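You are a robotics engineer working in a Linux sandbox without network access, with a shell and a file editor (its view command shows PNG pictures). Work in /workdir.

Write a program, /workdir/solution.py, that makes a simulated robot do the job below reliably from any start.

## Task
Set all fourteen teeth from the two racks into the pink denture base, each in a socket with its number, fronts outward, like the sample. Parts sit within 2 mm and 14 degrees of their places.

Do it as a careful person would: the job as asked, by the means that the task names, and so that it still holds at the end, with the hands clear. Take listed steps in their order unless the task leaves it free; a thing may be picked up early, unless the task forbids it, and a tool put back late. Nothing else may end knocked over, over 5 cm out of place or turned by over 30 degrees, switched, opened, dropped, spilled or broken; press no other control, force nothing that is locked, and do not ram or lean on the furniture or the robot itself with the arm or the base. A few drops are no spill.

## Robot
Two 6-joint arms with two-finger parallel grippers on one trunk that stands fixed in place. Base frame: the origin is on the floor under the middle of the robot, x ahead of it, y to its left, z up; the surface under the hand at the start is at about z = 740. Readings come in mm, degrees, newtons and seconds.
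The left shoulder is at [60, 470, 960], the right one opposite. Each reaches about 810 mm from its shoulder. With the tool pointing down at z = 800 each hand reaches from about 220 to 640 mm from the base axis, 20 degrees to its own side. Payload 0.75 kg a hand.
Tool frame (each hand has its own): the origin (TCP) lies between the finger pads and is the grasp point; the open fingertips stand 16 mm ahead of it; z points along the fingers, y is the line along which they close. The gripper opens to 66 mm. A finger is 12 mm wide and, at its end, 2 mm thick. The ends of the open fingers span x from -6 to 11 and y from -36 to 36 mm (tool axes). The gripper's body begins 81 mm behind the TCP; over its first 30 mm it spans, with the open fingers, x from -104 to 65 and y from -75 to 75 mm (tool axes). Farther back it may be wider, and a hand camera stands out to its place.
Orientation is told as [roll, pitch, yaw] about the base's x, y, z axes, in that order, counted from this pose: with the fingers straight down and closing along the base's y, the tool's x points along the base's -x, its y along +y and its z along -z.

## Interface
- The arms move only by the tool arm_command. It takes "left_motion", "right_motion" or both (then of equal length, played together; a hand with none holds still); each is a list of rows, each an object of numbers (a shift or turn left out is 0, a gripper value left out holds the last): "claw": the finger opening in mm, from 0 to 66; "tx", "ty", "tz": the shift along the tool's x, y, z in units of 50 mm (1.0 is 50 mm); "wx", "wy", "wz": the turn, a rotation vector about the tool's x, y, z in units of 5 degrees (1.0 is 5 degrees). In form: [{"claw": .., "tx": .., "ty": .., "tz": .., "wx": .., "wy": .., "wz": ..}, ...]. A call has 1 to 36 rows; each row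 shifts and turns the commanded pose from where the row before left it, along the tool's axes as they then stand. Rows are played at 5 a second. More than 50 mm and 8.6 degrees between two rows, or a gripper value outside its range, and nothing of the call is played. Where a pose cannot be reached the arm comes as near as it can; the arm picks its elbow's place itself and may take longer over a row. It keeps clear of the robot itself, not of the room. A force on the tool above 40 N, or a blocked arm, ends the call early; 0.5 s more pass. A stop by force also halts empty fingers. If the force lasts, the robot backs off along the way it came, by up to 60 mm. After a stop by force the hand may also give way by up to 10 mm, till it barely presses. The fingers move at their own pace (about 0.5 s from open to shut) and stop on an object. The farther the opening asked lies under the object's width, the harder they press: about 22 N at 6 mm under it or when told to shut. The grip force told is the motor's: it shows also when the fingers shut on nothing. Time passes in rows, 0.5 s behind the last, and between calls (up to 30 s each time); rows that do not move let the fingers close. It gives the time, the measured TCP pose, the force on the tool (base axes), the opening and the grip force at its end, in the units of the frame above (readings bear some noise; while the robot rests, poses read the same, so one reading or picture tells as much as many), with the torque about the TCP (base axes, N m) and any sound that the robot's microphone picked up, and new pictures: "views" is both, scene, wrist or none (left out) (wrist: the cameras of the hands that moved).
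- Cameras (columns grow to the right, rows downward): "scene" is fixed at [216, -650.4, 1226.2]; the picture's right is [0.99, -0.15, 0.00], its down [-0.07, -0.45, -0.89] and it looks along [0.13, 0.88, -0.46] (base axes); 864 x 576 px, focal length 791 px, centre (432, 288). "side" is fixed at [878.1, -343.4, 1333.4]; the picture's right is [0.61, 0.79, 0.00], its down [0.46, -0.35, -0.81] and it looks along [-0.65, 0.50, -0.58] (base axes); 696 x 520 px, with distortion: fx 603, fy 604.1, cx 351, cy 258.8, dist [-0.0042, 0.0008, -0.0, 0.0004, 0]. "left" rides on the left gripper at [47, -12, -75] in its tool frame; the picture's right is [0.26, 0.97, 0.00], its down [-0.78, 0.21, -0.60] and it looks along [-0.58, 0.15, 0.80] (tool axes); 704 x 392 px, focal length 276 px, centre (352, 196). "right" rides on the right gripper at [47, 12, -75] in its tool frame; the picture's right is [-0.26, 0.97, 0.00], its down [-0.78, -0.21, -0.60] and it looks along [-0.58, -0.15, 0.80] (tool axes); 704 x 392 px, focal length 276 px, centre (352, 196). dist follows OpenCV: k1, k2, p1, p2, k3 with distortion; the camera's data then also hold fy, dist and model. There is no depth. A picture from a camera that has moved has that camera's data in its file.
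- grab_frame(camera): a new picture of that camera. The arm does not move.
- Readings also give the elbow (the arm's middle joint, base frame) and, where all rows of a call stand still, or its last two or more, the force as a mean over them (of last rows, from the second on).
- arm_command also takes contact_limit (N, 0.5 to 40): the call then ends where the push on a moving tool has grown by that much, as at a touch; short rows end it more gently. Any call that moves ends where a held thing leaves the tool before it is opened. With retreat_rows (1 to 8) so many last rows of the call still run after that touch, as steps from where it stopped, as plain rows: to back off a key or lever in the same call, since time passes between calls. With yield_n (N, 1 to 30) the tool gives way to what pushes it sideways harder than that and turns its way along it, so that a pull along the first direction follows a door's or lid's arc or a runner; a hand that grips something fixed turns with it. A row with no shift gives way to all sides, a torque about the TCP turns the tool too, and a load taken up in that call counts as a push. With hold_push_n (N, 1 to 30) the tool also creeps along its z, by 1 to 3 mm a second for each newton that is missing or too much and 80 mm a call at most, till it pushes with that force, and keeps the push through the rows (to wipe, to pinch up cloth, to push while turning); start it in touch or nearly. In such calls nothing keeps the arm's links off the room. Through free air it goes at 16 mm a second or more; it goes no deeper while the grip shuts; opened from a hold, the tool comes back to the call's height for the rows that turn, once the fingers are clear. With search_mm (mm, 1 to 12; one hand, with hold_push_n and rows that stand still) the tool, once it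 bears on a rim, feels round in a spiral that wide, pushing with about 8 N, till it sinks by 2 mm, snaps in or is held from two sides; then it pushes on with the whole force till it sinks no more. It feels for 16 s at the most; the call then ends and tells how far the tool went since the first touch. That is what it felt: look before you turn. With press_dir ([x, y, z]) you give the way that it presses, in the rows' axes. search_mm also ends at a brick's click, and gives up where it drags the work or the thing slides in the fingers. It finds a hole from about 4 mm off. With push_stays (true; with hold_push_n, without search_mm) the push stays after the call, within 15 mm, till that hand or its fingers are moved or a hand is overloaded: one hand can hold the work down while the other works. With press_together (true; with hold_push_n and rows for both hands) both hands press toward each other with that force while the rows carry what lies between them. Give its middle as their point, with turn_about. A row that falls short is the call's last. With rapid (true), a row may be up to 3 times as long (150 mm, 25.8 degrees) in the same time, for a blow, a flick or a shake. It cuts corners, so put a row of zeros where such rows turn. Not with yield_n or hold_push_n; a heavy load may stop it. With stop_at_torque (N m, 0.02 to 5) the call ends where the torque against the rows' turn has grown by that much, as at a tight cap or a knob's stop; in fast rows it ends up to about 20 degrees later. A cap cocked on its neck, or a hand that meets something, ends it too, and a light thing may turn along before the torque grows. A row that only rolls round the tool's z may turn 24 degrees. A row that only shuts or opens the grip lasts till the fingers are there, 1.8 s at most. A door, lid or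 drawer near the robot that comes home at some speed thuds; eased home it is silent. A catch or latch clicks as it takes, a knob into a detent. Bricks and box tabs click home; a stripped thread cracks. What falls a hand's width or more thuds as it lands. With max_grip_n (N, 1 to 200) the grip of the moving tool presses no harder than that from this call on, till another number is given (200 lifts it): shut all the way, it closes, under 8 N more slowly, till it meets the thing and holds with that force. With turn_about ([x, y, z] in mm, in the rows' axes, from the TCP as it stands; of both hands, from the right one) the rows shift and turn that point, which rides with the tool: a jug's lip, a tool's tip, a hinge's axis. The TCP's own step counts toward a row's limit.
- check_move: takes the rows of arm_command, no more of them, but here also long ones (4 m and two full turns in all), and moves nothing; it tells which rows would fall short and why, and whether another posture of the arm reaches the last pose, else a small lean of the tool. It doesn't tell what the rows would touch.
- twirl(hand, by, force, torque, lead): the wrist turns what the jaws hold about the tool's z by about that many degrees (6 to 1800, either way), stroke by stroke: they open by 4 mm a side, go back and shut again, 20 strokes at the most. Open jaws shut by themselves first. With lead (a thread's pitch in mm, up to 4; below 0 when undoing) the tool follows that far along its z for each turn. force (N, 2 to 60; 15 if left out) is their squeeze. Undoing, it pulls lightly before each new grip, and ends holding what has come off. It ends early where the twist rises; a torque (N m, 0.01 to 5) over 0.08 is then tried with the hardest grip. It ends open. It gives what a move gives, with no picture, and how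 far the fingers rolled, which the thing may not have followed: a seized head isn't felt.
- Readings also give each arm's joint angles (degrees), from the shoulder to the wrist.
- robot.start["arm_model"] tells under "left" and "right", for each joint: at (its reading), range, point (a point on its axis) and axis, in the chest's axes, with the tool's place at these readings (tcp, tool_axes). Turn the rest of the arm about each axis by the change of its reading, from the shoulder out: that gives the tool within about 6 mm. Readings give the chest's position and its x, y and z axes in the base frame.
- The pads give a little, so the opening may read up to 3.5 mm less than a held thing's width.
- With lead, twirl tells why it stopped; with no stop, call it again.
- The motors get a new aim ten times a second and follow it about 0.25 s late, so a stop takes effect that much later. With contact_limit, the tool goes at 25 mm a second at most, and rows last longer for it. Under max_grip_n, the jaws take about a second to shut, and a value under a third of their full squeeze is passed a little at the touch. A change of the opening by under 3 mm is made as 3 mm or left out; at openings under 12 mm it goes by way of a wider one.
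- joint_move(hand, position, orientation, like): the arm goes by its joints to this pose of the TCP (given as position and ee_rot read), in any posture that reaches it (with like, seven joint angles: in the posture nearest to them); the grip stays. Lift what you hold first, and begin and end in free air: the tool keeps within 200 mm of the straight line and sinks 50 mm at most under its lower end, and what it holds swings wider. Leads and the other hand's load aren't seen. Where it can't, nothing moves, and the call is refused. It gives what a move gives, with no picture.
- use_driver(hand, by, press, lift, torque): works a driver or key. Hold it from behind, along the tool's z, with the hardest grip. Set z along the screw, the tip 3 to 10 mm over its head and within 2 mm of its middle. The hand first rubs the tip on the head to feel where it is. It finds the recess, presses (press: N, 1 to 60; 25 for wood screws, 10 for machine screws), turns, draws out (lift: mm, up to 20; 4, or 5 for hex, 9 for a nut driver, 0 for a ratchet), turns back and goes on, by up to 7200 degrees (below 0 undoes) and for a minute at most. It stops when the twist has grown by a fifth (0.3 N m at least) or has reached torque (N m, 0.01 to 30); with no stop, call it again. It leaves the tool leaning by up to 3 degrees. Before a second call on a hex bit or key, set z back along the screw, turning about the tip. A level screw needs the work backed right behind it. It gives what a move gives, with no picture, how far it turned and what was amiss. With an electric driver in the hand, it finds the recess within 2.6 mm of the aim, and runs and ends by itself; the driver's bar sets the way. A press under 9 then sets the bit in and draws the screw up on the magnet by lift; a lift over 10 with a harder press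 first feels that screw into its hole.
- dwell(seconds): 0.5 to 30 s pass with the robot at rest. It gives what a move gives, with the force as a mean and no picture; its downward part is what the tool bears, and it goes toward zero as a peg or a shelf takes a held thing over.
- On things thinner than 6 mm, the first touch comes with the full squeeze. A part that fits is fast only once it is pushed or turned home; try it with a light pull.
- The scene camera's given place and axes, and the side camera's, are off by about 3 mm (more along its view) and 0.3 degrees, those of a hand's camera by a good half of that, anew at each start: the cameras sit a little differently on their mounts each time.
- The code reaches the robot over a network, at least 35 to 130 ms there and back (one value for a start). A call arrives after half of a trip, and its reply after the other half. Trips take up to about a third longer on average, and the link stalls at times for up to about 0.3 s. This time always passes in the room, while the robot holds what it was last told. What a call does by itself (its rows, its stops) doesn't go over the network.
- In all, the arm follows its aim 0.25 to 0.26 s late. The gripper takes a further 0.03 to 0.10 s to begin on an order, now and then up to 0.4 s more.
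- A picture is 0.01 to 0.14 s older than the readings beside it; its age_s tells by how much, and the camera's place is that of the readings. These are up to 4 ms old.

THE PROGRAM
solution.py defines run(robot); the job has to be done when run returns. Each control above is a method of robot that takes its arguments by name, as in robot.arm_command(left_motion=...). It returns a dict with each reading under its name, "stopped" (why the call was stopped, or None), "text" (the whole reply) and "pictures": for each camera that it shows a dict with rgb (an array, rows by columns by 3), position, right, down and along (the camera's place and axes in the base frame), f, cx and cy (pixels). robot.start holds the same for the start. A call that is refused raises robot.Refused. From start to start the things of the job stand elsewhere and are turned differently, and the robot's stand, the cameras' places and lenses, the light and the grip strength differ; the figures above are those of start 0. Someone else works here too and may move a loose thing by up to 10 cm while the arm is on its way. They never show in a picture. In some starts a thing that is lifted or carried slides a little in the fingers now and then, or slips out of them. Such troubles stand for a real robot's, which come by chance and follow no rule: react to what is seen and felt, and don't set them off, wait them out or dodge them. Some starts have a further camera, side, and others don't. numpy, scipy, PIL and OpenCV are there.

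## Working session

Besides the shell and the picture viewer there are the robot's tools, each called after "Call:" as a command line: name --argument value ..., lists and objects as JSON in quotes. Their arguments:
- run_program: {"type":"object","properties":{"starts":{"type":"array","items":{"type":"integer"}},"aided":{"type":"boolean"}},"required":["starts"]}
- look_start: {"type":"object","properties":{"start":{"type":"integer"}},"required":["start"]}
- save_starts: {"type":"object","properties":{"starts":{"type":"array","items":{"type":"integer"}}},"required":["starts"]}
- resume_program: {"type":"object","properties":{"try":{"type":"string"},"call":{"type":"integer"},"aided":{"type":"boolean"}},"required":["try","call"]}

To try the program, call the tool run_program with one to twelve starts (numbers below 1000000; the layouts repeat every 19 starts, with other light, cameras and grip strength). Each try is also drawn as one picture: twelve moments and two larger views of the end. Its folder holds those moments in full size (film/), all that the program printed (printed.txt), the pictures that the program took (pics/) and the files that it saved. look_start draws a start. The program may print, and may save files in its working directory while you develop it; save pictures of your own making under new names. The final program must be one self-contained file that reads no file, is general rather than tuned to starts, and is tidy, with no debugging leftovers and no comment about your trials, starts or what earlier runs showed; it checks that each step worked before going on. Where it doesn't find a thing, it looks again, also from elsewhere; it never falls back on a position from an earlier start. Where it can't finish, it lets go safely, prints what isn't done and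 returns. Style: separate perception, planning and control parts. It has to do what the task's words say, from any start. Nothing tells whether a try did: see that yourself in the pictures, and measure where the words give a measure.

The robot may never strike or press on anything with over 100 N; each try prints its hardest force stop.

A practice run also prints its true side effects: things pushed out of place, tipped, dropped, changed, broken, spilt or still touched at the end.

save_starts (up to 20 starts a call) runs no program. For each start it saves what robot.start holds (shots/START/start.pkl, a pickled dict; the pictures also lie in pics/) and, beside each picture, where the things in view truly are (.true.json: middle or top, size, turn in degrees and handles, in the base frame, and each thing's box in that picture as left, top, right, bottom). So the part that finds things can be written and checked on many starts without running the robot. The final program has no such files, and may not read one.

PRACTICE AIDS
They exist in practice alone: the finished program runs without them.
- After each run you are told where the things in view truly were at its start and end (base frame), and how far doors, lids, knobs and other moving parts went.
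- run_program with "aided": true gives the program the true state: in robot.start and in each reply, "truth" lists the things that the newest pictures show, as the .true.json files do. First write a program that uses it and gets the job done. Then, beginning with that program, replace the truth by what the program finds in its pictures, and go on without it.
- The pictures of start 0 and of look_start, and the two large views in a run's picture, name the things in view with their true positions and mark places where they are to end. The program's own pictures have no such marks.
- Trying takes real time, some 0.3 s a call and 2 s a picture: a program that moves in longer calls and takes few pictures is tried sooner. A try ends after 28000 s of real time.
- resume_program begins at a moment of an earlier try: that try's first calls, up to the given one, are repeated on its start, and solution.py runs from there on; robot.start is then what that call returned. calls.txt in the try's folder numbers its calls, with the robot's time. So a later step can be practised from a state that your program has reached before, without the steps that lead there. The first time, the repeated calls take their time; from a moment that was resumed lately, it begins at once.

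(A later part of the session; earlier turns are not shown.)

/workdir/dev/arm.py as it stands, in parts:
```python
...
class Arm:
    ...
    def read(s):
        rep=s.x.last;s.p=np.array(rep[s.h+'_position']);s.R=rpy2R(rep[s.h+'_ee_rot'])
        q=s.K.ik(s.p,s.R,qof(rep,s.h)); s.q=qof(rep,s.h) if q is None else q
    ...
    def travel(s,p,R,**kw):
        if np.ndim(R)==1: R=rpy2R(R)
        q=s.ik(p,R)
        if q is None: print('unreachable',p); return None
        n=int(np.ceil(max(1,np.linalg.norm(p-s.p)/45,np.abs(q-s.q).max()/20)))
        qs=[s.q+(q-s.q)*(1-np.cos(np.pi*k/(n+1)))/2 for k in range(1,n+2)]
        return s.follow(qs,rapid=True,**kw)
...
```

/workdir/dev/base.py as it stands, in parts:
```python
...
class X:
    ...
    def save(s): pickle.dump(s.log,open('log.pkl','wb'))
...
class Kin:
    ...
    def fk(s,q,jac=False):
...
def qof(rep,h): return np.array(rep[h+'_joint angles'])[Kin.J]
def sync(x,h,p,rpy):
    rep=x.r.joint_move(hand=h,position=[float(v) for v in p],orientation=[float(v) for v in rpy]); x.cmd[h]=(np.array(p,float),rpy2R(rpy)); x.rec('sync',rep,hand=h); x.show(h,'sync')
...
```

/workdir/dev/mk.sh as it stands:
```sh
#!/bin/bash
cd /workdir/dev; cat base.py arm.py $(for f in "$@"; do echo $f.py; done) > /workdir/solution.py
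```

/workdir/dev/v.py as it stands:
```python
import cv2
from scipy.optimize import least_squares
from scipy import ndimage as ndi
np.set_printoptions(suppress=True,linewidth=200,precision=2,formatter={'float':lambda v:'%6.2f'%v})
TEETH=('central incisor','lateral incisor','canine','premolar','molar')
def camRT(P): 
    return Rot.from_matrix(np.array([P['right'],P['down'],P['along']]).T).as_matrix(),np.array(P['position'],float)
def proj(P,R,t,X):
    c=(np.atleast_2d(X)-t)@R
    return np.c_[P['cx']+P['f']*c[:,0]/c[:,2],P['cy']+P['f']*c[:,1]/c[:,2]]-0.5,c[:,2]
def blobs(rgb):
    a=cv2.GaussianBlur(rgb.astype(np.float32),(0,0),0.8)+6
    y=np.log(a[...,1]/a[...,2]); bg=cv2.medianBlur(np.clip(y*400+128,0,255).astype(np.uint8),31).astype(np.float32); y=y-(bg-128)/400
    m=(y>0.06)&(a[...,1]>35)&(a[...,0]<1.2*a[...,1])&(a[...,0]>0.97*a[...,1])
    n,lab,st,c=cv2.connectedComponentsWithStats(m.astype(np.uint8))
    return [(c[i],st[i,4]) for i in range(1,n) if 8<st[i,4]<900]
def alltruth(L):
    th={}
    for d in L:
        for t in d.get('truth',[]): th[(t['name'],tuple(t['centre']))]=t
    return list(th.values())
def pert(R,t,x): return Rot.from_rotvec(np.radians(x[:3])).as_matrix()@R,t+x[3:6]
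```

```bash
cd /workdir; cat > dev/a9.py <<'E'
exec(open('dev/base.py').read());exec(open('dev/v.py').read());exec(open('dev/bs.py').read())
S,V=pickle.load(open('out/basefit.pkl','rb'));cal=pickle.load(open('out/cal.pkl','rb'))
def rv(w): return Rot.from_rotvec(w).as_matrix()
def fkb(K,Q,dq,tilt,dp):
    n=len(Q);R=np.tile(np.eye(3),(n,1,1));t=np.zeros((n,3))
    for j in range(6):
        Ri=rv(K.ax[j]*np.radians(Q[:,j]+dq[:,j]-K.at[j])[:,None]);Ri=rv(np.radians(tilt[j]))@Ri
        t=t+np.einsum('nij,nj->ni',R,K.pt[j]+dp[j]-Ri@K.pt[j]);R=R@Ri
    return R@K.p0+t,R@K.R0
G={'off':(6,5),'flex':(6,2),'gain':(6,2),'sin':(12,1),'tilt':(18,1),'dp':(18,2),'crot':(3,.2),'ctr':(3,1.5),'base':(4,.4),'scale':(1,.005),'teeth':(42,.3)}
for s in(0,6,7):
    L=pickle.load(open(f'runs/005_start{s}/log.pkl','rb'));h='left';K=Kin(L[0]['arm_model'][h],np.array([0,0,960.]))
    W=[v for v in V if v[0]==s]; C=[c for c in cal if c[0]==s and c[2]==h]
    T=np.array([t['centre'] for t in alltruth(L) if t['name'] in TEETH]);T[:,2]=749.5
    I=[v[1] for v in W]+[c[1] for c in C];Q=np.array([qof(L[i],h) for i in I]);g=np.array([-K.fk(q,True)[2][2]*180/np.pi/500 for q in Q])
    p0,R0_=fkb(K,Q,Q*0,np.zeros((6,3)),np.zeros((6,3)));cams=[camRT(L[i]['pictures'][h]) for i in I]
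    Rc=np.array([a.T@c[0] for a,c in zip(R0_,cams)]);tc=np.array([a.T@(c[1]-p) for a,p,c in zip(R0_,p0,cams)])
    ti=[[int(np.linalg.norm(T-p,axis=1).argmin()) for p in c[3]] for c in C];P=L[I[0]]['pictures'][h]
    for extra in([],['flex'],['gain'],['sin'],['tilt'],['dp'],['flex','gain'],['flex','tilt'],['flex','dp'],['flex','sin','gain','tilt','dp']):
        use=['off','crot','ctr','base','scale','teeth']+extra
        def un(z):
            o={};k=0
            for n,(m,sg) in G.items():
                o[n]=z[k:k+m]*sg if n in use else np.zeros(m);k+=m*(n in use)
            return o
        def errs(z):
            x=un(z);r=np.radians(Q);dq=x['off']+x['flex']*g+x['gain']*(Q-Q.mean(0))/100+x['sin'][:6]*np.sin(r)+x['sin'][6:]*np.cos(r)
            p,R=fkb(K,Q,dq,x['tilt'].reshape(6,3),x['dp'].reshape(6,3));t=p+np.einsum('nij,nj->ni',R,tc+x['ctr']);R=R@rv(np.radians(x['crot']))@Rc;o=[]
            Rb=rv([0,0,np.radians(x['base'][3])])@W[0][9];tb=W[0][10]+x['base'][:3]
            Rm=Rb@np.array([v[3] for v in W]);tm=np.array([v[4] for v in W])@Rb.T*(1+x['scale'])+tb;Rw=R[:len(W)]@Rm.transpose(0,2,1)
            o=np.c_[np.degrees(Rot.from_matrix(Rw).as_rotvec()),np.einsum('nij,nj->ni',Rw,tb-tm)+t[:len(W)]-tb]
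            TT=T+x['teeth'].reshape(-1,3)[:len(T)]
            return o,[(proj(P,R[len(W)+k],t[len(W)+k],TT[ti[k]])[0]-c[4]) for k,c in enumerate(C)]
        def f(z):
            o,e=errs(z);return np.r_[(o/[.4,.4,.1,.12,.12,.15]).ravel(),np.concatenate(e).ravel()/.4,z]
        r=least_squares(f,np.zeros(sum(G[n][0] for n in use)),loss='soft_l1',max_nfev=25);o,e=errs(r.x);x=un(r.x)
        print(s,extra,'cost %.0f'%r.cost,np.sqrt((o**2).mean(0))[3:],'%.2f'%np.median(np.abs(np.concatenate(e))),x['off'],x['scale']*100,x[extra[0]] if len(extra)==1 and G[extra[0]][0]<7 else '')
E
time python3 dev/a9.py
```

```text
0 [] cost 124 [  0.10   0.12   0.21] 0.18 [  0.18  -0.19   0.27  -0.52  -0.16  -0.73] [  0.22] 
0 ['flex'] cost 122 [  0.10   0.12   0.19] 0.18 [  0.18  -0.43   0.45  -0.54  -0.19  -0.73] [  0.12] [ -0.00   0.15  -0.18   0.24   0.23   0.01]
0 ['gain'] cost 119 [  0.10   0.11   0.18] 0.17 [  0.19  -0.30   0.33  -0.53  -0.14  -0.74] [  0.21] [  0.11   0.26   0.10  -0.16  -0.03   0.00]
0 ['sin'] cost 116 [  0.10   0.11   0.18] 0.17 [  0.71  -0.41   0.43  -0.91  -0.12  -0.74] [  0.11] 
0 ['tilt'] cost 119 [  0.10   0.12   0.19] 0.16 [  0.12  -0.00   0.21  -0.43  -0.08  -0.74] [  0.08] 
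0 ['dp'] cost 117 [  0.10   0.11   0.18] 0.17 [  0.16  -0.17   0.12  -0.53  -0.14  -0.73] [  0.08] 
0 ['flex', 'gain'] cost 118 [  0.09   0.12   0.18] 0.17 [  0.18  -0.21   0.14  -0.53  -0.16  -0.75] [  0.07] 
0 ['flex', 'tilt'] cost 118 [  0.10   0.11   0.18] 0.17 [  0.13  -0.23   0.34  -0.44  -0.19  -0.73] [  0.05] 
0 ['flex', 'dp'] cost 117 [  0.10   0.11   0.18] 0.16 [  0.15  -0.12   0.06  -0.53  -0.14  -0.73] [  0.03] 
0 ['flex', 'sin', 'gain', 'tilt', 'dp'] cost 105 [  0.09   0.12   0.12] 0.15 [  0.42  -0.41   0.20  -0.57  -0.28  -0.75] [ -0.05] 
6 [] cost 274 [  0.12   0.26   0.32] 0.31 [  0.86   0.41  -0.40  -1.71  -0.57  -1.90] [  1.40] 
6 ['flex'] cost 211 [  0.14   0.18   0.26] 0.25 [  0.88  -0.20   0.15  -1.76  -0.65  -1.86] [  1.34] [ -0.00   0.47  -0.66   0.20  -0.12  -0.01]
6 ['gain'] cost 205 [  0.15   0.14   0.25] 0.22 [  0.86   0.01   0.03  -1.71  -0.78  -1.91] [  0.89] [  0.09   0.15  -0.19  -0.33   0.07  -0.06]
6 ['sin'] cost 204 [  0.16   0.15   0.25] 0.19 [  1.09  -0.27   0.20  -1.87  -1.06  -1.88] [  1.08] 
6 ['tilt'] cost 212 [  0.08   0.18   0.32] 0.24 [  0.95   0.96  -0.80  -1.35  -0.43  -1.75] [  0.56] 
6 ['dp'] cost 186 [  0.16   0.15   0.22] 0.20 [  0.58   0.70  -0.59  -1.84  -0.77  -1.92] [  0.41] 
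6 ['flex', 'gain'] cost 203 [  0.15   0.15   0.25] 0.21 [  0.87  -0.22   0.31  -1.71  -0.74  -1.88] [  1.12] 
6 ['flex', 'tilt'] cost 180 [  0.09   0.15   0.22] 0.22 [  1.00  -0.22  -0.03  -1.42  -0.78  -1.71] [  0.77] 
6 ['flex', 'dp'] cost 182 [  0.14   0.15   0.21] 0.18 [  0.61   0.00  -0.02  -1.86  -0.77  -1.89] [  0.51] 
6 ['flex', 'sin', 'gain', 'tilt', 'dp'] cost 147 [  0.13   0.11   0.20] 0.17 [  1.42   1.00  -1.39  -1.91  -1.38  -1.84] [  0.36] 
7 [] cost 1085 [  0.57   0.79   0.77] 1.21 [  0.59   0.83  -1.54  -4.25   3.07  -3.86] [ -2.60] 
7 ['flex'] cost 1032 [  0.68   0.83   0.53] 0.91 [  0.53   3.06  -2.92  -4.16   3.21  -3.90] [ -0.21] [  0.00  -1.50   1.49  -1.76  -2.23   0.01]
7 ['gain'] cost 932 [  0.36   0.52   0.34] 0.65 [  0.61   1.98  -2.39  -4.34   3.19  -3.63] [ -0.26] [ -1.21   0.05   1.26   1.37   1.21  -0.08]
7 ['sin'] cost 774 [  0.30   0.28   1.78] 0.70 [ -0.05  -4.76  -1.94  -4.08   3.68  -3.81] [ -0.25] 
7 ['tilt'] cost 961 [  0.67   0.87   1.42] 0.82 [  0.08   2.22  -1.42  -3.91   0.52  -3.83] [ -0.18] 
7 ['dp'] cost 849 [  0.32   0.30   0.38] 0.39 [  0.94   0.71  -0.64  -4.19   3.04  -3.53] [ -0.28] 
7 ['flex', 'gain'] cost 902 [  0.41   0.52   0.39] 0.58 [  0.59   1.57  -1.91  -4.39   3.05  -3.63] [ -0.16] 
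7 ['flex', 'tilt'] cost 954 [  0.74   0.82   1.49] 0.77 [  0.07   1.54  -1.35  -3.87  -0.54  -3.88] [ -0.11] 
7 ['flex', 'dp'] cost 810 [  0.41   0.34   0.46] 0.60 [  0.87  -2.20   1.39  -4.22   3.09  -3.59] [ -0.03] 
7 ['flex', 'sin', 'gain', 'tilt', 'dp'] cost 403 [  0.16   0.20   0.22] 0.59 [  1.44  -3.65   0.52  -3.80   3.42  -3.47] [ -0.28] 
real	0m26.520s
user	0m52.122s
sys	0m0.186s
```

```bash
cd /workdir; sed -e 's/for s in(0,6,7)/for s in(7,)/' -e "s/for extra in(.*/for extra in([],):/" dev/a9.py > dev/a9b.py; cat >> dev/a9b.py <<'E'
        for q,a in zip(Q,o): print(q,a)
        for q,a,i in zip(Q[len(W):],e,I[len(W):]): print(q,len(a),a.mean(0),a.std(0),np.sign(L[i]['qt']-L[i]['q0']).astype(int))
        print(x['ctr'],x['crot'],x['base'])
E
python3 dev/a9b.py
```

```text
7 [] cost 1085 [  0.57   0.79   0.77] 1.21 [  0.59   0.83  -1.54  -4.25   3.07  -3.86] [ -2.60] 
[ 53.40  39.80  70.00  -0.20  70.10 -126.50] [ -1.00  -0.86   0.03  -0.00  -0.13   0.12]
[ 53.60  42.20  65.50   0.00  72.30 -81.60] [ -0.80  -0.07  -0.15  -0.39  -0.10  -0.23]
[ 52.90  44.30  61.50  -0.10  74.10 -37.20] [ -0.27  -0.79   0.09  -0.30   0.38   0.01]
[ 51.60  45.40  59.60   0.10  75.10   6.50] [ -0.22  -0.71   0.17  -0.16   0.06  -0.25]
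[ 50.60  44.30  62.00   0.00  73.80  50.30] [ -0.72   0.32  -0.01   0.17   0.26  -0.04]
[ 50.20  41.70  66.80   0.10  71.50  95.30] [ -1.25  -0.80  -0.04   0.24   0.33   0.15]
[ 50.90  39.60  70.80  -0.10  69.30 140.40] [ -0.96  -0.64   0.03   0.65   0.03   0.34]
[ 60.80  34.40  85.90 -28.40  50.20 -102.50] [ -0.47  -1.76   0.15   0.01  -1.51   1.25]
[ 61.70  48.10  60.10 -24.20  80.20 -67.40] [ -1.39  -1.03  -0.00  -1.26  -0.18  -0.37]
[ 44.60  62.00  33.30  17.90 102.40  45.60] [ -1.86  -0.35  -0.22  -0.05   1.31  -1.34]
[ 41.50  43.90  68.60  26.50  71.30  76.90] [ -1.45  -0.91  -0.01  -0.34   1.42  -1.11]
[ 44.60  31.50  91.20  26.90  42.20 116.80] [ -1.48  -0.92  -0.08   0.88  -0.55   0.89]
[ 53.10  27.90  97.60  -6.50  29.60 -166.90] [ -1.42  -1.19   0.01   1.00  -1.23   1.38]
[ 53.50  36.70  75.90 -20.90  51.50 -102.60] 7 [ -0.26  -0.06] [  0.46   0.26] [ 1  1 -1 -1 -1 -1]
[ 38.80  18.40  97.80  -7.40  51.90 -13.10] 8 [ -1.41  -1.66] [  0.59   0.64] [-1 -1  1  1  1  1]
[ 54.20  38.00  72.30  -9.20  80.20 -17.80] 7 [  1.01  -0.36] [  0.49   0.33] [ 1  1 -1 -1  1 -1]
[ 48.30  52.90  31.60  -7.90 107.40 -12.00] 8 [ -1.38  -6.55] [  1.28   1.20] [-1  1 -1  1  1  1]
[ 44.50  44.30  58.40  -1.00  77.20 -50.60] 9 [  2.14   2.84] [  0.69   0.75] [-1 -1  1  1 -1 -1]
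[ 33.90  13.90  97.90  -2.30  66.80 -60.20] 12 [ -0.99  -0.80] [  0.78   0.59] [-1 -1  1 -1 -1 -1]
[ 45.90  -1.90 121.50  -6.80  46.70 -29.70] 12 [  4.13   8.33] [  0.90   1.28] [ 1 -1  1 -1 -1 -1]
[ 58.80  39.70  62.70 -10.30  72.20 107.00] 7 [ -0.73   0.24] [  0.54   1.09] [ 1  1 -1 -1  1  1]
[ 47.60  44.90  58.70  15.40  76.90  62.90] 6 [ -0.22   0.85] [  0.71   0.86] [-1  1 -1  1  1 -1]
[ 47.20  14.30 109.50 -21.80  68.10 -43.50] 5 [ -0.70  -1.44] [  0.69   0.89] [-1 -1  1 -1 -1 -1]
[ 41.30  22.80  94.80 -20.30  78.40 -40.20] 6 [  0.39   0.21] [  0.30   0.90] [-1  1 -1  1  1  1]
[ 44.50  48.00  44.20 -17.40  85.90 -92.10] 8 [  2.42   1.72] [  0.28   0.54] [ 1  1 -1  1  1 -1]
[ 34.70  29.50  79.00   9.70  88.50  -7.30] 9 [ -0.18  -0.02] [  0.83   0.36] [-1 -1  1  1  1  1]
[ -1.87   1.48   2.22] [ -0.14   0.20   0.01] [ -2.55   2.30   3.51   0.11]
```

```bash
cd /workdir; sed -e "s/for extra in(.*/for extra in(['bl'],['bl','flex'],['sin2'],['sin3'],['sin4'],['sin6'],['mv'],['sin','sin2','flex']):/" -e "s/G={/G={'bl':(6,1),'mv':(6,.5),'sin2':(12,1),'sin3':(12,1),'sin4':(12,1),'sin6':(12,1),/" -e "s/x\['sin'\]\[6:\]\*np.cos(r)/x['sin'][6:]*np.cos(r)+x['bl']*np.tanh(g*50)+x['mv']*MV+sum(x['sin%d'%k][:6]*np.sin(k*r)+x['sin%d'%k][6:]*np.cos(k*r) for k in(2,3,4,6))/" -e "s/^    ti=/    MV=np.array([np.sign(L[i]['qt']-L[i]['q0']) for i in I]);ti=/" -e 's/for s in(0,6,7)/for s in(6,7)/' dev/a9.py > dev/a9b.py; python3 dev/a9b.py
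```

```text
6 ['bl'] cost 230 [  0.17   0.19   0.34] 0.24 [  0.86   0.45  -0.39  -1.73  -0.58  -1.90] [  1.64] [  0.00   0.02  -0.01  -0.01  -0.09  -0.09]
6 ['bl', 'flex'] cost 211 [  0.14   0.18   0.26] 0.25 [  0.88  -0.19   0.14  -1.76  -0.65  -1.86] [  1.33] 
6 ['sin2'] cost 204 [  0.15   0.15   0.24] 0.21 [  0.91   0.09  -0.13  -1.75  -0.71  -1.85] [  1.32] 
6 ['sin3'] cost 206 [  0.14   0.18   0.25] 0.21 [  0.92   0.14  -0.16  -1.76  -0.67  -1.86] [  1.42] 
6 ['sin4'] cost 210 [  0.14   0.20   0.26] 0.24 [  0.91   0.18  -0.20  -1.75  -0.63  -1.88] [  1.38] 
6 ['sin6'] cost 222 [  0.14   0.20   0.29] 0.26 [  0.91   0.30  -0.29  -1.73  -0.60  -1.84] [  1.29] 
6 ['mv'] cost 229 [  0.12   0.20   0.30] 0.22 [  0.90   0.39  -0.39  -1.79  -0.59  -1.88] [  1.39] [  0.00   0.00  -0.01  -0.04   0.03  -0.07]
6 ['sin', 'sin2', 'flex'] cost 193 [  0.16   0.16   0.26] 0.19 [  0.94  -0.45  -0.05  -1.62  -0.86  -1.82] [  1.09] 
7 ['bl'] cost 1077 [  0.70   0.95   0.79] 1.24 [  0.59   1.03  -1.67  -4.26   3.15  -3.88] [ -2.19] [  0.00   0.04  -0.06  -0.06  -0.09   0.09]
7 ['bl', 'flex'] cost 1026 [  0.61   0.84   0.40] 0.86 [  0.52   3.06  -2.97  -4.15   3.25  -3.95] [ -0.66] 
7 ['sin2'] cost 730 [  0.31   0.33   1.24] 0.71 [  0.15   0.60  -2.56  -4.19   3.34  -3.76] [ -0.13] 
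7 ['sin3'] cost 626 [  0.24   0.57   0.46] 0.61 [  0.35   1.88  -2.98  -4.32   3.45  -3.76] [  0.05] 
7 ['sin4'] cost 568 [  0.29   0.59   0.59] 0.49 [  0.52   1.72  -2.61  -4.30   3.34  -3.66] [  0.27] 
7 ['sin6'] cost 619 [  0.64   0.81   1.38] 0.60 [  0.49   1.94  -2.58  -4.15   3.34  -3.71] [ -0.12] 
7 ['mv'] cost 1030 [  0.73   0.60   0.72] 1.07 [  0.55   1.03  -1.58  -4.19   2.98  -3.83] [ -2.19] [ -0.03  -0.01   0.05   0.05   0.02  -0.14]
7 ['sin', 'sin2', 'flex'] cost 389 [  0.73   0.93   0.22] 0.34 [  0.26  -2.49  -3.51  -3.95   8.10  -3.77] [ -0.08] 
```

```bash
cd /workdir; cat > dev/a10.py <<'E'
exec(open('dev/base.py').read());exec(open('dev/v.py').read())
S,V=pickle.load(open('out/basefit.pkl','rb'));cal=pickle.load(open('out/cal.pkl','rb'))
for s,h in((7,'left'),(7,'right'),(6,'left')):
    L=pickle.load(open(f'runs/005_start{s}/log.pkl','rb'));K=Kin(L[0]['arm_model'][h],np.array([0,0,960.]))
    rows=[]
    for c in cal:
        if c[0]!=s or c[2]!=h or len(c[3])<7: continue
        d=L[c[1]];q=qof(d,h);P=d['pictures'][h];R,t=camRT(P);p0,R0_=K.fk(q);Rc=R0_.T@R;tc=R0_.T@(t-p0)
        def f(x):
            p1,R1=K.fk(q+x);return (proj(P,R1@Rc,p1+R1@tc,c[3])[0]-c[4]).ravel()
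        r=least_squares(f,np.zeros(6));x=r.x;rows.append((q[2],q,x,P['age_s'],len(c[3])))
    for _,q,x,a,n in sorted(rows,key=lambda r:r[0]): print(s,h[0],np.round(q).astype(int),'tilt %4.0f'%(180-q[1]-q[2]-q[4]),x,'%.2f'%(x[1]+x[2]+x[4]),a,n)
E
python3 dev/a10.py
```

```text
7 l [ 48  53  32  -8 107 -12] tilt  -12 [  0.52   6.25 -10.43  -4.75   8.23  -5.08] 4.04 0.023 8
7 l [ 44  48  44 -17  86 -92] tilt    2 [  0.47   4.40  -7.67  -3.79   5.96  -5.19] 2.70 0.034 8
7 l [ 44  44  58  -1  77 -51] tilt    0 [  0.44   2.61  -4.22  -3.97   3.97  -4.17] 2.36 0.052 9
7 l [ 59  40  63 -10  72 107] tilt    5 [  0.45   1.49  -2.27  -4.18   3.62  -4.44] 2.84 0.021 7
7 l [ 54  38  72  -9  80 -18] tilt  -10 [  0.32   2.30  -3.68  -4.36   4.32  -4.45] 2.93 0.025 7
7 l [  54   37   76  -21   52 -103] tilt   16 [  0.80   2.31  -3.78  -3.98   4.52  -4.50] 3.05 0.03 7
7 l [35 30 79 10 88 -7] tilt  -17 [  0.71   2.16  -3.07  -4.49   3.85  -3.63] 2.94 0.05 9
7 l [ 39  18  98  -7  52 -13] tilt   12 [  0.48   2.18  -2.87  -4.09   3.56  -4.26] 2.86 0.036 8
7 l [ 34  14  98  -2  67 -60] tilt    1 [  0.88   2.20  -2.69  -4.34   3.39  -3.62] 2.90 0.047 12
7 l [ 46  -2 122  -7  47 -30] tilt   14 [  0.26   2.10  -3.36  -4.18   2.72  -4.34] 1.47 0.038 12
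7 r [ 40  55  37  -5 103 -57] tilt  -15 [ -1.26   1.94  -3.13   1.88   2.86   0.06] 1.67 0.041 8
7 r [ 33  49  47   6  87 -56] tilt   -3 [ -1.03   2.47  -4.41   1.88   3.96   0.38] 2.02 0.033 12
7 r [  36   42   60    6   75 -115] tilt    4 [ -1.07   1.66  -2.64   2.21   3.08   0.15] 2.09 0.044 10
7 r [ 35  37  62  13  81 -35] tilt    1 [ -1.64   2.27  -3.35   2.54   3.56  -0.26] 2.48 0.037 9
7 r [60 37 74 -6 84  4] tilt  -15 [ -1.30   0.96  -0.71   0.82   1.86   0.42] 2.11 0.043 7
7 r [ 52  24  81  -6  70 -20] tilt    4 [ -1.79   1.10  -1.56   2.14   2.57  -0.72] 2.11 0.033 11
7 r [ 40  12 106 -14  60 -42] tilt    1 [ -2.01   1.51  -1.69   2.46   2.08  -1.17] 1.90 0.048 9
7 r [ 35   1 115   2  62 -64] tilt    2 [ -1.77   1.69  -1.69   2.28   2.37  -0.76] 2.38 0.051 8
7 r [ 46   3 118   4  47  18] tilt   12 [ -2.54   1.07  -0.87   2.82   2.11  -1.91] 2.31 0.053 7
6 l [ 45  59  28   5 107 -13] tilt  -13 [  0.87  -0.44   1.27  -2.05  -1.91  -1.73] -1.08 0.133 8
6 l [ 48  53  31  -8 108 -12] tilt  -12 [  0.92   0.62  -1.17  -2.09  -0.18  -1.74] -0.74 0.128 9
6 l [ 45  48  43 -18  87 -92] tilt    2 [  0.95  -0.73   1.76  -1.65  -2.17  -1.01] -1.14 0.111 7
6 l [ 45  44  58  -1  78 -50] tilt   -0 [  0.82   0.80  -1.53  -1.68   0.15  -1.73] -0.59 0.123 7
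6 l [48 45 58 15 77 63] tilt   -0 [  1.28   0.60  -0.84  -3.09  -0.05  -0.62] -0.28 0.128 9
6 l [ 59  40  62 -10  72 107] tilt    5 [  1.29   0.01   0.49  -2.55  -0.76  -1.25] -0.26 0.133 10
6 l [ 54  38  72  -9  80 -18] tilt  -11 [  0.98   0.88  -1.88  -1.93   0.81  -1.73] -0.20 0.123 7
6 l [  53   37   76  -21   52 -102] tilt   16 [  1.25   0.05   0.39  -2.32  -1.39  -0.69] -0.96 0.136 7
6 l [35 30 78 10 89 -7] tilt  -17 [  0.96   0.31  -0.54  -2.13  -0.62  -1.56] -0.85 0.126 10
6 l [ 41  23  95 -21  78 -40] tilt  -16 [  0.94   0.57  -1.11  -1.68   0.05  -1.93] -0.49 0.129 10
6 l [ 34  14  97  -2  67 -60] tilt    2 [  1.22   0.36  -0.97  -2.00  -0.02  -1.14] -0.63 0.128 11
6 l [ 48  14 109 -22  69 -43] tilt  -12 [ -0.05   0.77  -2.40  -0.36   1.18  -4.41] -0.44 0.134 9
6 l [ 46  -2 122  -7  46 -29] tilt   13 [  1.69   0.29  -1.17  -2.65   0.48  -0.20] -0.40 0.138 12
```

```bash
cd /workdir; cat > dev/e4.py <<'E'
def run(robot):
    x=X(robot); t0=time.time()
    sys.stdout=open('out.txt','w')
    try:
        sync(x,'left',[330,400,950],[0,0,0]);sync(x,'right',[330,-400,950],[0,0,0])
        h='left';A=Arm(x,h);az=np.radians(-47);u=np.array([np.cos(az),np.sin(az),0]);o=np.array([60,470,900.])
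        rs=list(range(300,581,40))
        for r in rs+rs[::-2][1:]:
            A.travel(o+u*r,[0,0,-47],views='wrist',tag='cal',hold=3)
        for t in range(-24,25,8):
            A.travel(o+u*450,[0,t,-47],views='wrist',tag='cal',hold=3)
        for t in range(-24,25,8):
            A.travel(o+u*450,[t,0,-47],views='wrist',tag='cal',hold=3)
        for z in (980,940,860,820):
            A.travel(o+u*450+[0,0,z-900],[0,0,-47],views='wrist',tag='cal',hold=3)
        A.travel(o+u*450,[0,0,-47]);A.travel(o+u*300,[0,0,-47],views='wrist',tag='cal',hold=1)
        A.travel(o+u*580,[0,0,-47],views='wrist',tag='cal',hold=1)
    finally:
        x.save(); print('wall',time.time()-t0); sys.stdout.flush()
E
dev/mk.sh e4
```

```text
(no output)
```

Call:
run_program --starts '[7]' --aided true

```text
start 7: the program ran to its end; ended at 57 s after 34 calls; force stops 0; side effects: none; picture: runs/006_start7/film.png
truly, at the start (base frame, mm): pink denture base middle [387.0, 53.0, 772.0], turned 8.0 degrees; central incisor middle [375.0, 200.0, 749.0], turned 111.0 degrees; lateral incisor middle [504.0, 112.0, 748.0], turned 15.0 degrees; canine middle [467.0, 349.0, 749.0], turned -27.0 degrees; premolar middle [366.0, -74.0, 748.0], turned 87.0 degrees; premolar middle [392.0, 343.0, 748.0], turned 2.0 degrees; molar middle [414.0, 139.0, 748.0], turned 127.0 degrees; molar middle [626.0, 210.0, 748.0], turned 123.0 degrees; central incisor middle [365.0, -165.0, 749.0], turned -136.0 degrees; lateral incisor middle [356.0, -118.0, 748.0], turned -109.0 degrees; canine middle [316.0, -117.0, 749.0], turned -94.0 degrees; premolar middle [471.0, -127.0, 748.0], turned 48.0 degrees; premolar middle [491.0, -63.0, 748.0], turned -67.0 degrees;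 molar middle [279.0, 24.0, 748.0], turned 159.0 degrees; molar middle [490.0, 73.0, 748.0], turned 136.0 degrees; tooth rack middle [420.0, -100.0, 746.0], turned -90.0 degrees
truly, at the end (base frame, mm): pink denture base middle [387.0, 53.0, 772.0], turned 8.0 degrees; central incisor middle [375.0, 200.0, 749.0], turned 111.0 degrees; lateral incisor middle [504.0, 112.0, 748.0], turned 15.0 degrees; canine middle [467.0, 349.0, 749.0], turned -27.0 degrees; premolar middle [366.0, -74.0, 748.0], turned 87.0 degrees; premolar middle [392.0, 343.0, 748.0], turned 2.0 degrees; molar middle [626.0, 210.0, 748.0], turned 123.0 degrees; central incisor middle [365.0, -165.0, 749.0], turned -136.0 degrees; lateral incisor middle [356.0, -118.0, 748.0], turned -109.0 degrees; canine middle [316.0, -117.0, 749.0], turned -94.0 degrees; premolar middle [471.0, -127.0, 748.0], turned 48.0 degrees; premolar middle [491.0, -63.0, 748.0], turned -67.0 degrees; molar middle [279.0, 24.0, 748.0], turned 159.0 degrees; molar middle [490.0, 73.0, 748.0], turned 136.0 degrees; cast brush middle [560.0, 120.0, 748.0], turned -82.0 degrees; tooth rack middle [420.0, -100.0, 746.0], turned -90.0 degrees
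```

```bash
cd /workdir; cat > dev/a11.py <<'E'
exec(open('dev/base.py').read());exec(open('dev/v.py').read());exec(open('dev/bs.py').read())
S,_=pickle.load(open('out/basefit.pkl','rb'))
L=pickle.load(open('runs/006_start7/log.pkl','rb'));h='left';K=Kin(L[0]['arm_model'][h],np.array([0,0,960.]))
T=np.array([t['centre'] for t in alltruth(L) if t['name'] in TEETH]); T[:,2]=749.5
off=np.array([.55,1.5,-2.2,-4.2,3.3,-3.9]);out=[]
for i,d in enumerate(L):
    if d['tag']!='cal': continue
    P=d['pictures'][h];R,t=camRT(P);q=qof(d,h);p0,R0_=K.fk(q);Rc=R0_.T@R;tc=R0_.T@(t-p0);p1,R1=K.fk(q+off);Rm,tm=R1@Rc,p1+R1@tc
    B=np.array([b[0] for b in blobs(P['rgb'])]);rng=np.random.default_rng(0);best=None
    for k in range(1500):
        x=np.r_[rng.normal(0,1.2,3),rng.normal(0,4,3)]
        uv,z=proj(P,*pert(Rm,tm,x),T); D=np.linalg.norm(uv[:,None]-B[None],axis=2).min(1);sc=np.exp(-D**2/30).sum()
        if best is None or sc>best[0]: best=(sc,x)
    x=best[1]
    for thr in (8,5,3):
        uv,z=proj(P,*pert(Rm,tm,x),T); D=np.linalg.norm(uv[:,None]-B[None],axis=2); m=D.min(1)<thr; j=D.argmin(1)[m]
        r=least_squares(lambda x:np.r_[(proj(P,*pert(Rm,tm,x),T[m])[0]-B[j]).ravel(),x[3:]/30],x,loss='soft_l1');x=r.x
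    Rt,tt=pert(Rm,tm,x);Rw=Rt@R.T;dt=Rw@(p0-t)+tt-p0;Rz=Rot.from_euler('z',q[0],degrees=True).as_matrix()
    print(np.round(q).astype(int),m.sum(),'rot',Rz@np.degrees(Rot.from_matrix(Rw).as_rotvec()),'tcp',Rz@dt,'| model rot',Rz@np.degrees(Rot.from_matrix(R1@R0_.T).as_rotvec()),Rz@(p1-p0))
    out.append((7,i,h,T[m],B[j]))
pickle.dump(out,open('out/cal7.pkl','wb'))
E
python3 dev/a11.py
```

```text
[ 47  -2 125   0  57   0] 11 rot [  3.45   3.54  -6.69] tcp [  1.32  13.65  -0.25] | model rot [  3.53   2.70  -6.60] [  1.16   9.82   2.32]
[ 47   5 116   0  59   0] 9 rot [  3.60   3.42  -6.62] tcp [  0.81  12.94  -0.73] | model rot [  3.57   2.71  -6.50] [  0.83   9.68   1.48]
[ 47  12 107   0  62   0] 8 rot [  4.02   3.06  -6.50] tcp [ -0.24  11.74  -2.04] | model rot [  3.66   2.71  -6.33] [  0.36   9.59   0.72]
[47 18 97  0 65  0] 7 rot [  4.11   3.05  -6.20] tcp [ -0.55  11.15  -1.80] | model rot [  3.75   2.71  -6.10] [ -0.26   9.59   0.06]
[47 25 86  0 69  0] 7 rot [  3.97   3.22  -5.95] tcp [  0.22  11.43  -2.03] | model rot [  3.88   2.72  -5.83] [ -1.05   9.53  -0.66]
[47 32 74  0 74  0] 8 rot [  4.06   3.38  -5.64] tcp [ -0.08  11.14  -0.76] | model rot [  4.00   2.72  -5.46] [ -2.09   9.50  -1.35]
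[47 41 58  0 81  0] 6 rot [  3.03   5.74  -4.98] tcp [  5.95  12.36   4.20] | model rot [  4.10   2.72  -4.96] [ -3.51   9.41  -2.07]
[47 55 32  0 93  0] 7 rot [  3.92   3.42  -3.92] tcp [ -1.46  10.14  -2.01] | model rot [  4.12   2.72  -4.05] [ -6.10   9.02  -3.01]
[47 33 73  0 74  0] 8 rot [  3.98   3.44  -5.66] tcp [  0.27  11.33  -0.85] | model rot [  4.00   2.71  -5.45] [ -2.15   9.49  -1.40]
[47 18 97  0 65  0] 8 rot [  4.33   3.01  -6.09] tcp [ -0.28  10.51  -3.19] | model rot [  3.80   2.71  -6.10] [ -0.25   9.51  -0.03]
[ 47   4 117   0  58   0] 9 rot [  3.75   3.32  -6.61] tcp [  0.72  12.64  -1.46] | model rot [  3.64   2.71  -6.48] [  0.84   9.59   1.42]
[ 47  11 111   0  34   0] 7 rot [  5.49   2.61  -6.84] tcp [ -1.76   6.35  -6.45] | model rot [  5.14   2.67  -6.26] [  1.20   4.54  -3.17]
[ 47  14 104   0  45   0] 7 rot [  4.74   3.28  -6.45] tcp [  0.65   8.86  -3.85] | model rot [  4.76   2.68  -6.21] [  0.44   6.62  -2.27]
[47 18 97  0 57  0] 7 rot [  4.82   3.13  -5.97] tcp [ -0.90   8.35  -2.06] | model rot [  4.32   2.70  -6.09] [ -0.23   8.34  -1.35]
[47 23 89  0 68  0] 9 rot [  4.75   3.00  -5.75] tcp [ -0.90   8.61  -2.01] | model rot [  3.85   2.71  -5.90] [ -0.85   9.54  -0.51]
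[47 28 81  0 79  0] 9 rot [  3.72   3.21  -5.67] tcp [  0.27  11.46  -0.04] | model rot [  3.39   2.72  -5.64] [ -1.38  10.17   0.23]
[47 34 72  0 90  0] 9 rot [  3.14   3.29  -5.38] tcp [  0.56  11.89   1.50] | model rot [  2.90   2.73  -5.30] [ -1.83  10.30   1.00]
[ 47  40  63   0 101   0] 8 rot [  1.22   3.45  -5.16] tcp [  1.13  15.53   6.09] | model rot [  2.46   2.72  -4.91] [ -2.23   9.91   1.61]
[ 37  26  88  25  72 -19] 10 rot [  3.01   1.69  -6.78] tcp [ -2.48   8.01  -6.62] | model rot [  2.95   0.89  -7.01] [ -4.07   7.49  -5.00]
[ 40  24  89  17  70 -13] 8 rot [  3.51   2.09  -6.70] tcp [ -1.55   8.87  -5.81] | model rot [  3.35   1.54  -6.72] [ -2.96   8.17  -3.83]
[44 23 89  8 68 -7] 8 rot [  4.73   3.01  -6.29] tcp [ -0.35   7.24  -1.59] | model rot [  3.66   2.17  -6.34] [ -1.85   8.90  -2.30]
[47 23 89  0 68  0] 7 rot [  4.03   3.30  -6.04] tcp [  0.47  11.17  -1.95] | model rot [  3.91   2.73  -5.87] [ -0.82   9.49  -0.53]
[51 24 89 -9 68  7] 8 rot [  4.18   3.58  -5.57] tcp [  0.95  12.37   0.64] | model rot [  4.02   3.20  -5.40] [  0.18   9.91   1.50]
[ 54  24  89 -17  70  13] 8 rot [  4.00   5.22  -4.77] tcp [  3.98  11.43   8.11] | model rot [  4.09   3.60  -4.89] [  1.15  10.00   3.67]
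[ 57  26  88 -25  72  19] 6 rot [  4.10   3.79  -4.69] tcp [  1.51  14.21   4.47] | model rot [  4.10   3.91  -4.39] [  2.17   9.72   5.84]
[47 19 79  0 82  0] 8 rot [  4.53   3.21  -4.99] tcp [ -0.07  10.49  -2.12] | model rot [  4.11   2.71  -4.91] [ -1.51  10.25   0.18]
[47 20 85  0 74  0] 8 rot [  4.52   3.20  -5.35] tcp [ -0.59  10.27  -1.25] | model rot [  4.02   2.73  -5.41] [ -1.07   9.99   0.00]
[47 26 92  0 62  0] 8 rot [  3.95   3.16  -6.36] tcp [ -0.17  10.53  -1.40] | model rot [  3.69   2.69  -6.32] [ -0.79   8.89  -1.19]
[47 30 94  0 56  0] 7 rot [  2.64   3.86  -6.83] tcp [  0.99  11.02   0.68] | model rot [  3.48   2.69  -6.71] [ -0.80   8.14  -1.87]
[ 47  -2 125   0  57   0] 11 rot [  3.74   3.31  -6.70] tcp [  0.67  13.24  -1.50] | model rot [  3.58   2.70  -6.57] [  1.13   9.83   2.33]
[47 56 31  0 94  0] 5 rot [  3.41   5.89  -4.04] tcp [ -2.64  10.42  -6.00] | model rot [  4.07   2.71  -4.04] [ -6.20   9.00  -2.97]
```

```bash
cd /workdir; python3 - <<'E'
s=open('dev/a9.py').read()
s=s.replace("cal=pickle.load(open('out/cal.pkl','rb'))","cal=pickle.load(open('out/cal.pkl','rb'))+[(c[0],c[1]+1000)+c[2:] for c in pickle.load(open('out/cal7.pkl','rb')) if len(c[3])>6]")
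s=s.replace("    W=[v","    L=dict(enumerate(L));L.update({i+1000:d for i,d in enumerate(pickle.load(open('runs/006_start7/log.pkl','rb')))}) if s==7 else 0\n    W=[v").replace("alltruth(L)","alltruth(L.values())")
s=s.replace("'dp':(18,2)","'dp':(18,10),'w':(3,15),'wr':(3,2),'tool':(3,15),'toolr':(3,3)")
s=s.replace("t=p+np.einsum('nij,nj->ni',R,tc+x['ctr']);","Rw=rv(np.radians(x['wr']));p=(p-K.pt[1])@Rw.T+K.pt[1];R=Rw@R;p=p+x['w']+R@x['tool'];R=R@rv(np.radians(x['toolr']));t=p+np.einsum('nij,nj->ni',R,tc+x['ctr']);")
import re
s=re.sub(r"for extra in\(.*","for extra in([],['w'],['tool'],['w','tool'],['w','flex'],['w','wr'],['w','wr','tool','toolr','flex'],['dp']):",s)
s=s.replace("r=least_squares(f,np.zeros(sum(G[n][0] for n in use)),loss='soft_l1',max_nfev=25)","r=least_squares(f,least_squares(f,np.zeros(sum(G[n][0] for n in use)),max_nfev=8).x,loss='soft_l1',max_nfev=25)")
s=s.replace("x[extra[0]] if len(extra)==1 and G[extra[0]][0]<7 else ''","*[np.round(x[n],1).tolist() for n in extra]").replace("in(0,6,7)","in(6,7)")
open('dev/a9b.py','w').write(s)
E
python3 dev/a9b.py
```

```text
6 [] cost 263 [  0.13   0.22   0.30] 0.28 [  0.87   0.46  -0.47  -1.74  -0.57  -1.94] [  1.18]
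6 ['w'] cost 194 [  0.17   0.15   0.25] 0.21 [  0.53   0.65  -0.52  -1.76  -0.75  -1.98] [  0.58] [-3.5, -1.4, 3.0]
6 ['tool'] cost 262 [  0.13   0.22   0.30] 0.28 [  0.87   0.46  -0.47  -1.74  -0.56  -1.93] [  1.18] [-1.1, 1.8, -1.7]
6 ['w', 'tool'] cost 193 [  0.16   0.15   0.25] 0.20 [  0.53   0.65  -0.52  -1.76  -0.75  -1.96] [  0.58] [-3.5, -1.4, 3.0] [-1.5, 1.9, -0.9]
6 ['w', 'flex'] cost 189 [  0.16   0.14   0.24] 0.20 [  0.57   0.31  -0.31  -1.76  -0.76  -1.95] [  0.48] [-2.9, -1.6, 2.9] [-0.0, 0.2, -0.1, 0.5, 0.0, -0.0]
6 ['w', 'wr'] cost 185 [  0.16   0.15   0.25] 0.23 [  0.44   0.63  -0.50  -1.73  -0.76  -1.99] [  0.52] [-5.1, -2.1, 1.4] [0.2, -0.4, -0.1]
6 ['w', 'wr', 'tool', 'toolr', 'flex'] cost 179 [  0.16   0.14   0.23] 0.21 [  0.47   0.50  -0.39  -1.73  -0.81  -1.45] [  0.27] [-4.6, -2.2, 1.8] [0.1, -0.5, -0.1] [-1.6, 2.2, -0.1] [-0.1, 0.1, 0.5] [0.0, 0.1, 0.1, 0.6, -0.0, -0.0]
6 ['dp'] cost 183 [  0.16   0.15   0.22] 0.20 [  0.57   0.58  -0.50  -1.85  -0.75  -1.91] [  0.40] [-2.6, -2.2, 1.4, -1.2, 1.1, 1.4, 0.9, -0.4, 0.2, 0.1, 0.1, -0.9, -0.0, -0.5, 0.9, -0.9, 0.1, 0.7]
7 [] cost 1657 [  0.36   0.35   0.41] 0.31 [  0.39   0.04  -0.21  -4.09   2.76  -3.46] [ -0.27]
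7 ['w'] cost 1203 [  0.44   0.34   0.27] 0.23 [  1.06   0.28  -0.22  -4.13   3.09  -3.45] [ -0.21] [9.5, -3.5, -0.9]
7 ['tool'] cost 1656 [  0.36   0.35   0.41] 0.31 [  0.39   0.04  -0.21  -4.09   2.76  -3.45] [ -0.29] [-1.2, 1.6, 0.8]
7 ['w', 'tool'] cost 1203 [  0.44   0.34   0.27] 0.23 [  1.06   0.28  -0.22  -4.13   3.09  -3.44] [ -0.22] [9.5, -3.5, -0.9] [-0.8, 1.6, -0.1]
7 ['w', 'flex'] cost 1171 [  0.38   0.34   0.28] 0.22 [  1.03   1.16  -0.80  -4.12   3.08  -3.49] [  0.42] [9.1, -3.1, 0.5] [-0.0, -0.5, 0.5, -0.1, -0.9, 0.0]
7 ['w', 'wr'] cost 1194 [  0.45   0.34   0.26] 0.22 [  0.90  -0.24  -0.10  -4.10   3.06  -3.47] [ -0.26] [9.9, -4.3, 0.6] [0.5, 0.3, -0.1]
7 ['w', 'wr', 'tool', 'toolr', 'flex'] cost 1169 [  0.39   0.34   0.27] 0.22 [  0.89   0.87  -0.68  -4.11   3.10  -2.61] [  0.42] [9.1, -3.5, 0.2] [0.2, 0.1, -0.1] [-0.4, 1.6, -0.7] [-0.0, -0.0, 0.9] [-0.0, -0.4, 0.4, -0.2, -0.8, 0.0]
7 ['dp'] cost 1166 [  0.34   0.33   0.27] 0.24 [  1.08   0.19   0.08  -4.13   2.96  -3.44] [  0.27] [10.4, -3.4, -0.9, -0.6, 0.5, -0.9, 0.0, -0.0, -0.5, 0.1, -0.1, 2.3, -0.1, -0.1, -0.1, 0.7, -0.8, -0.0]
```

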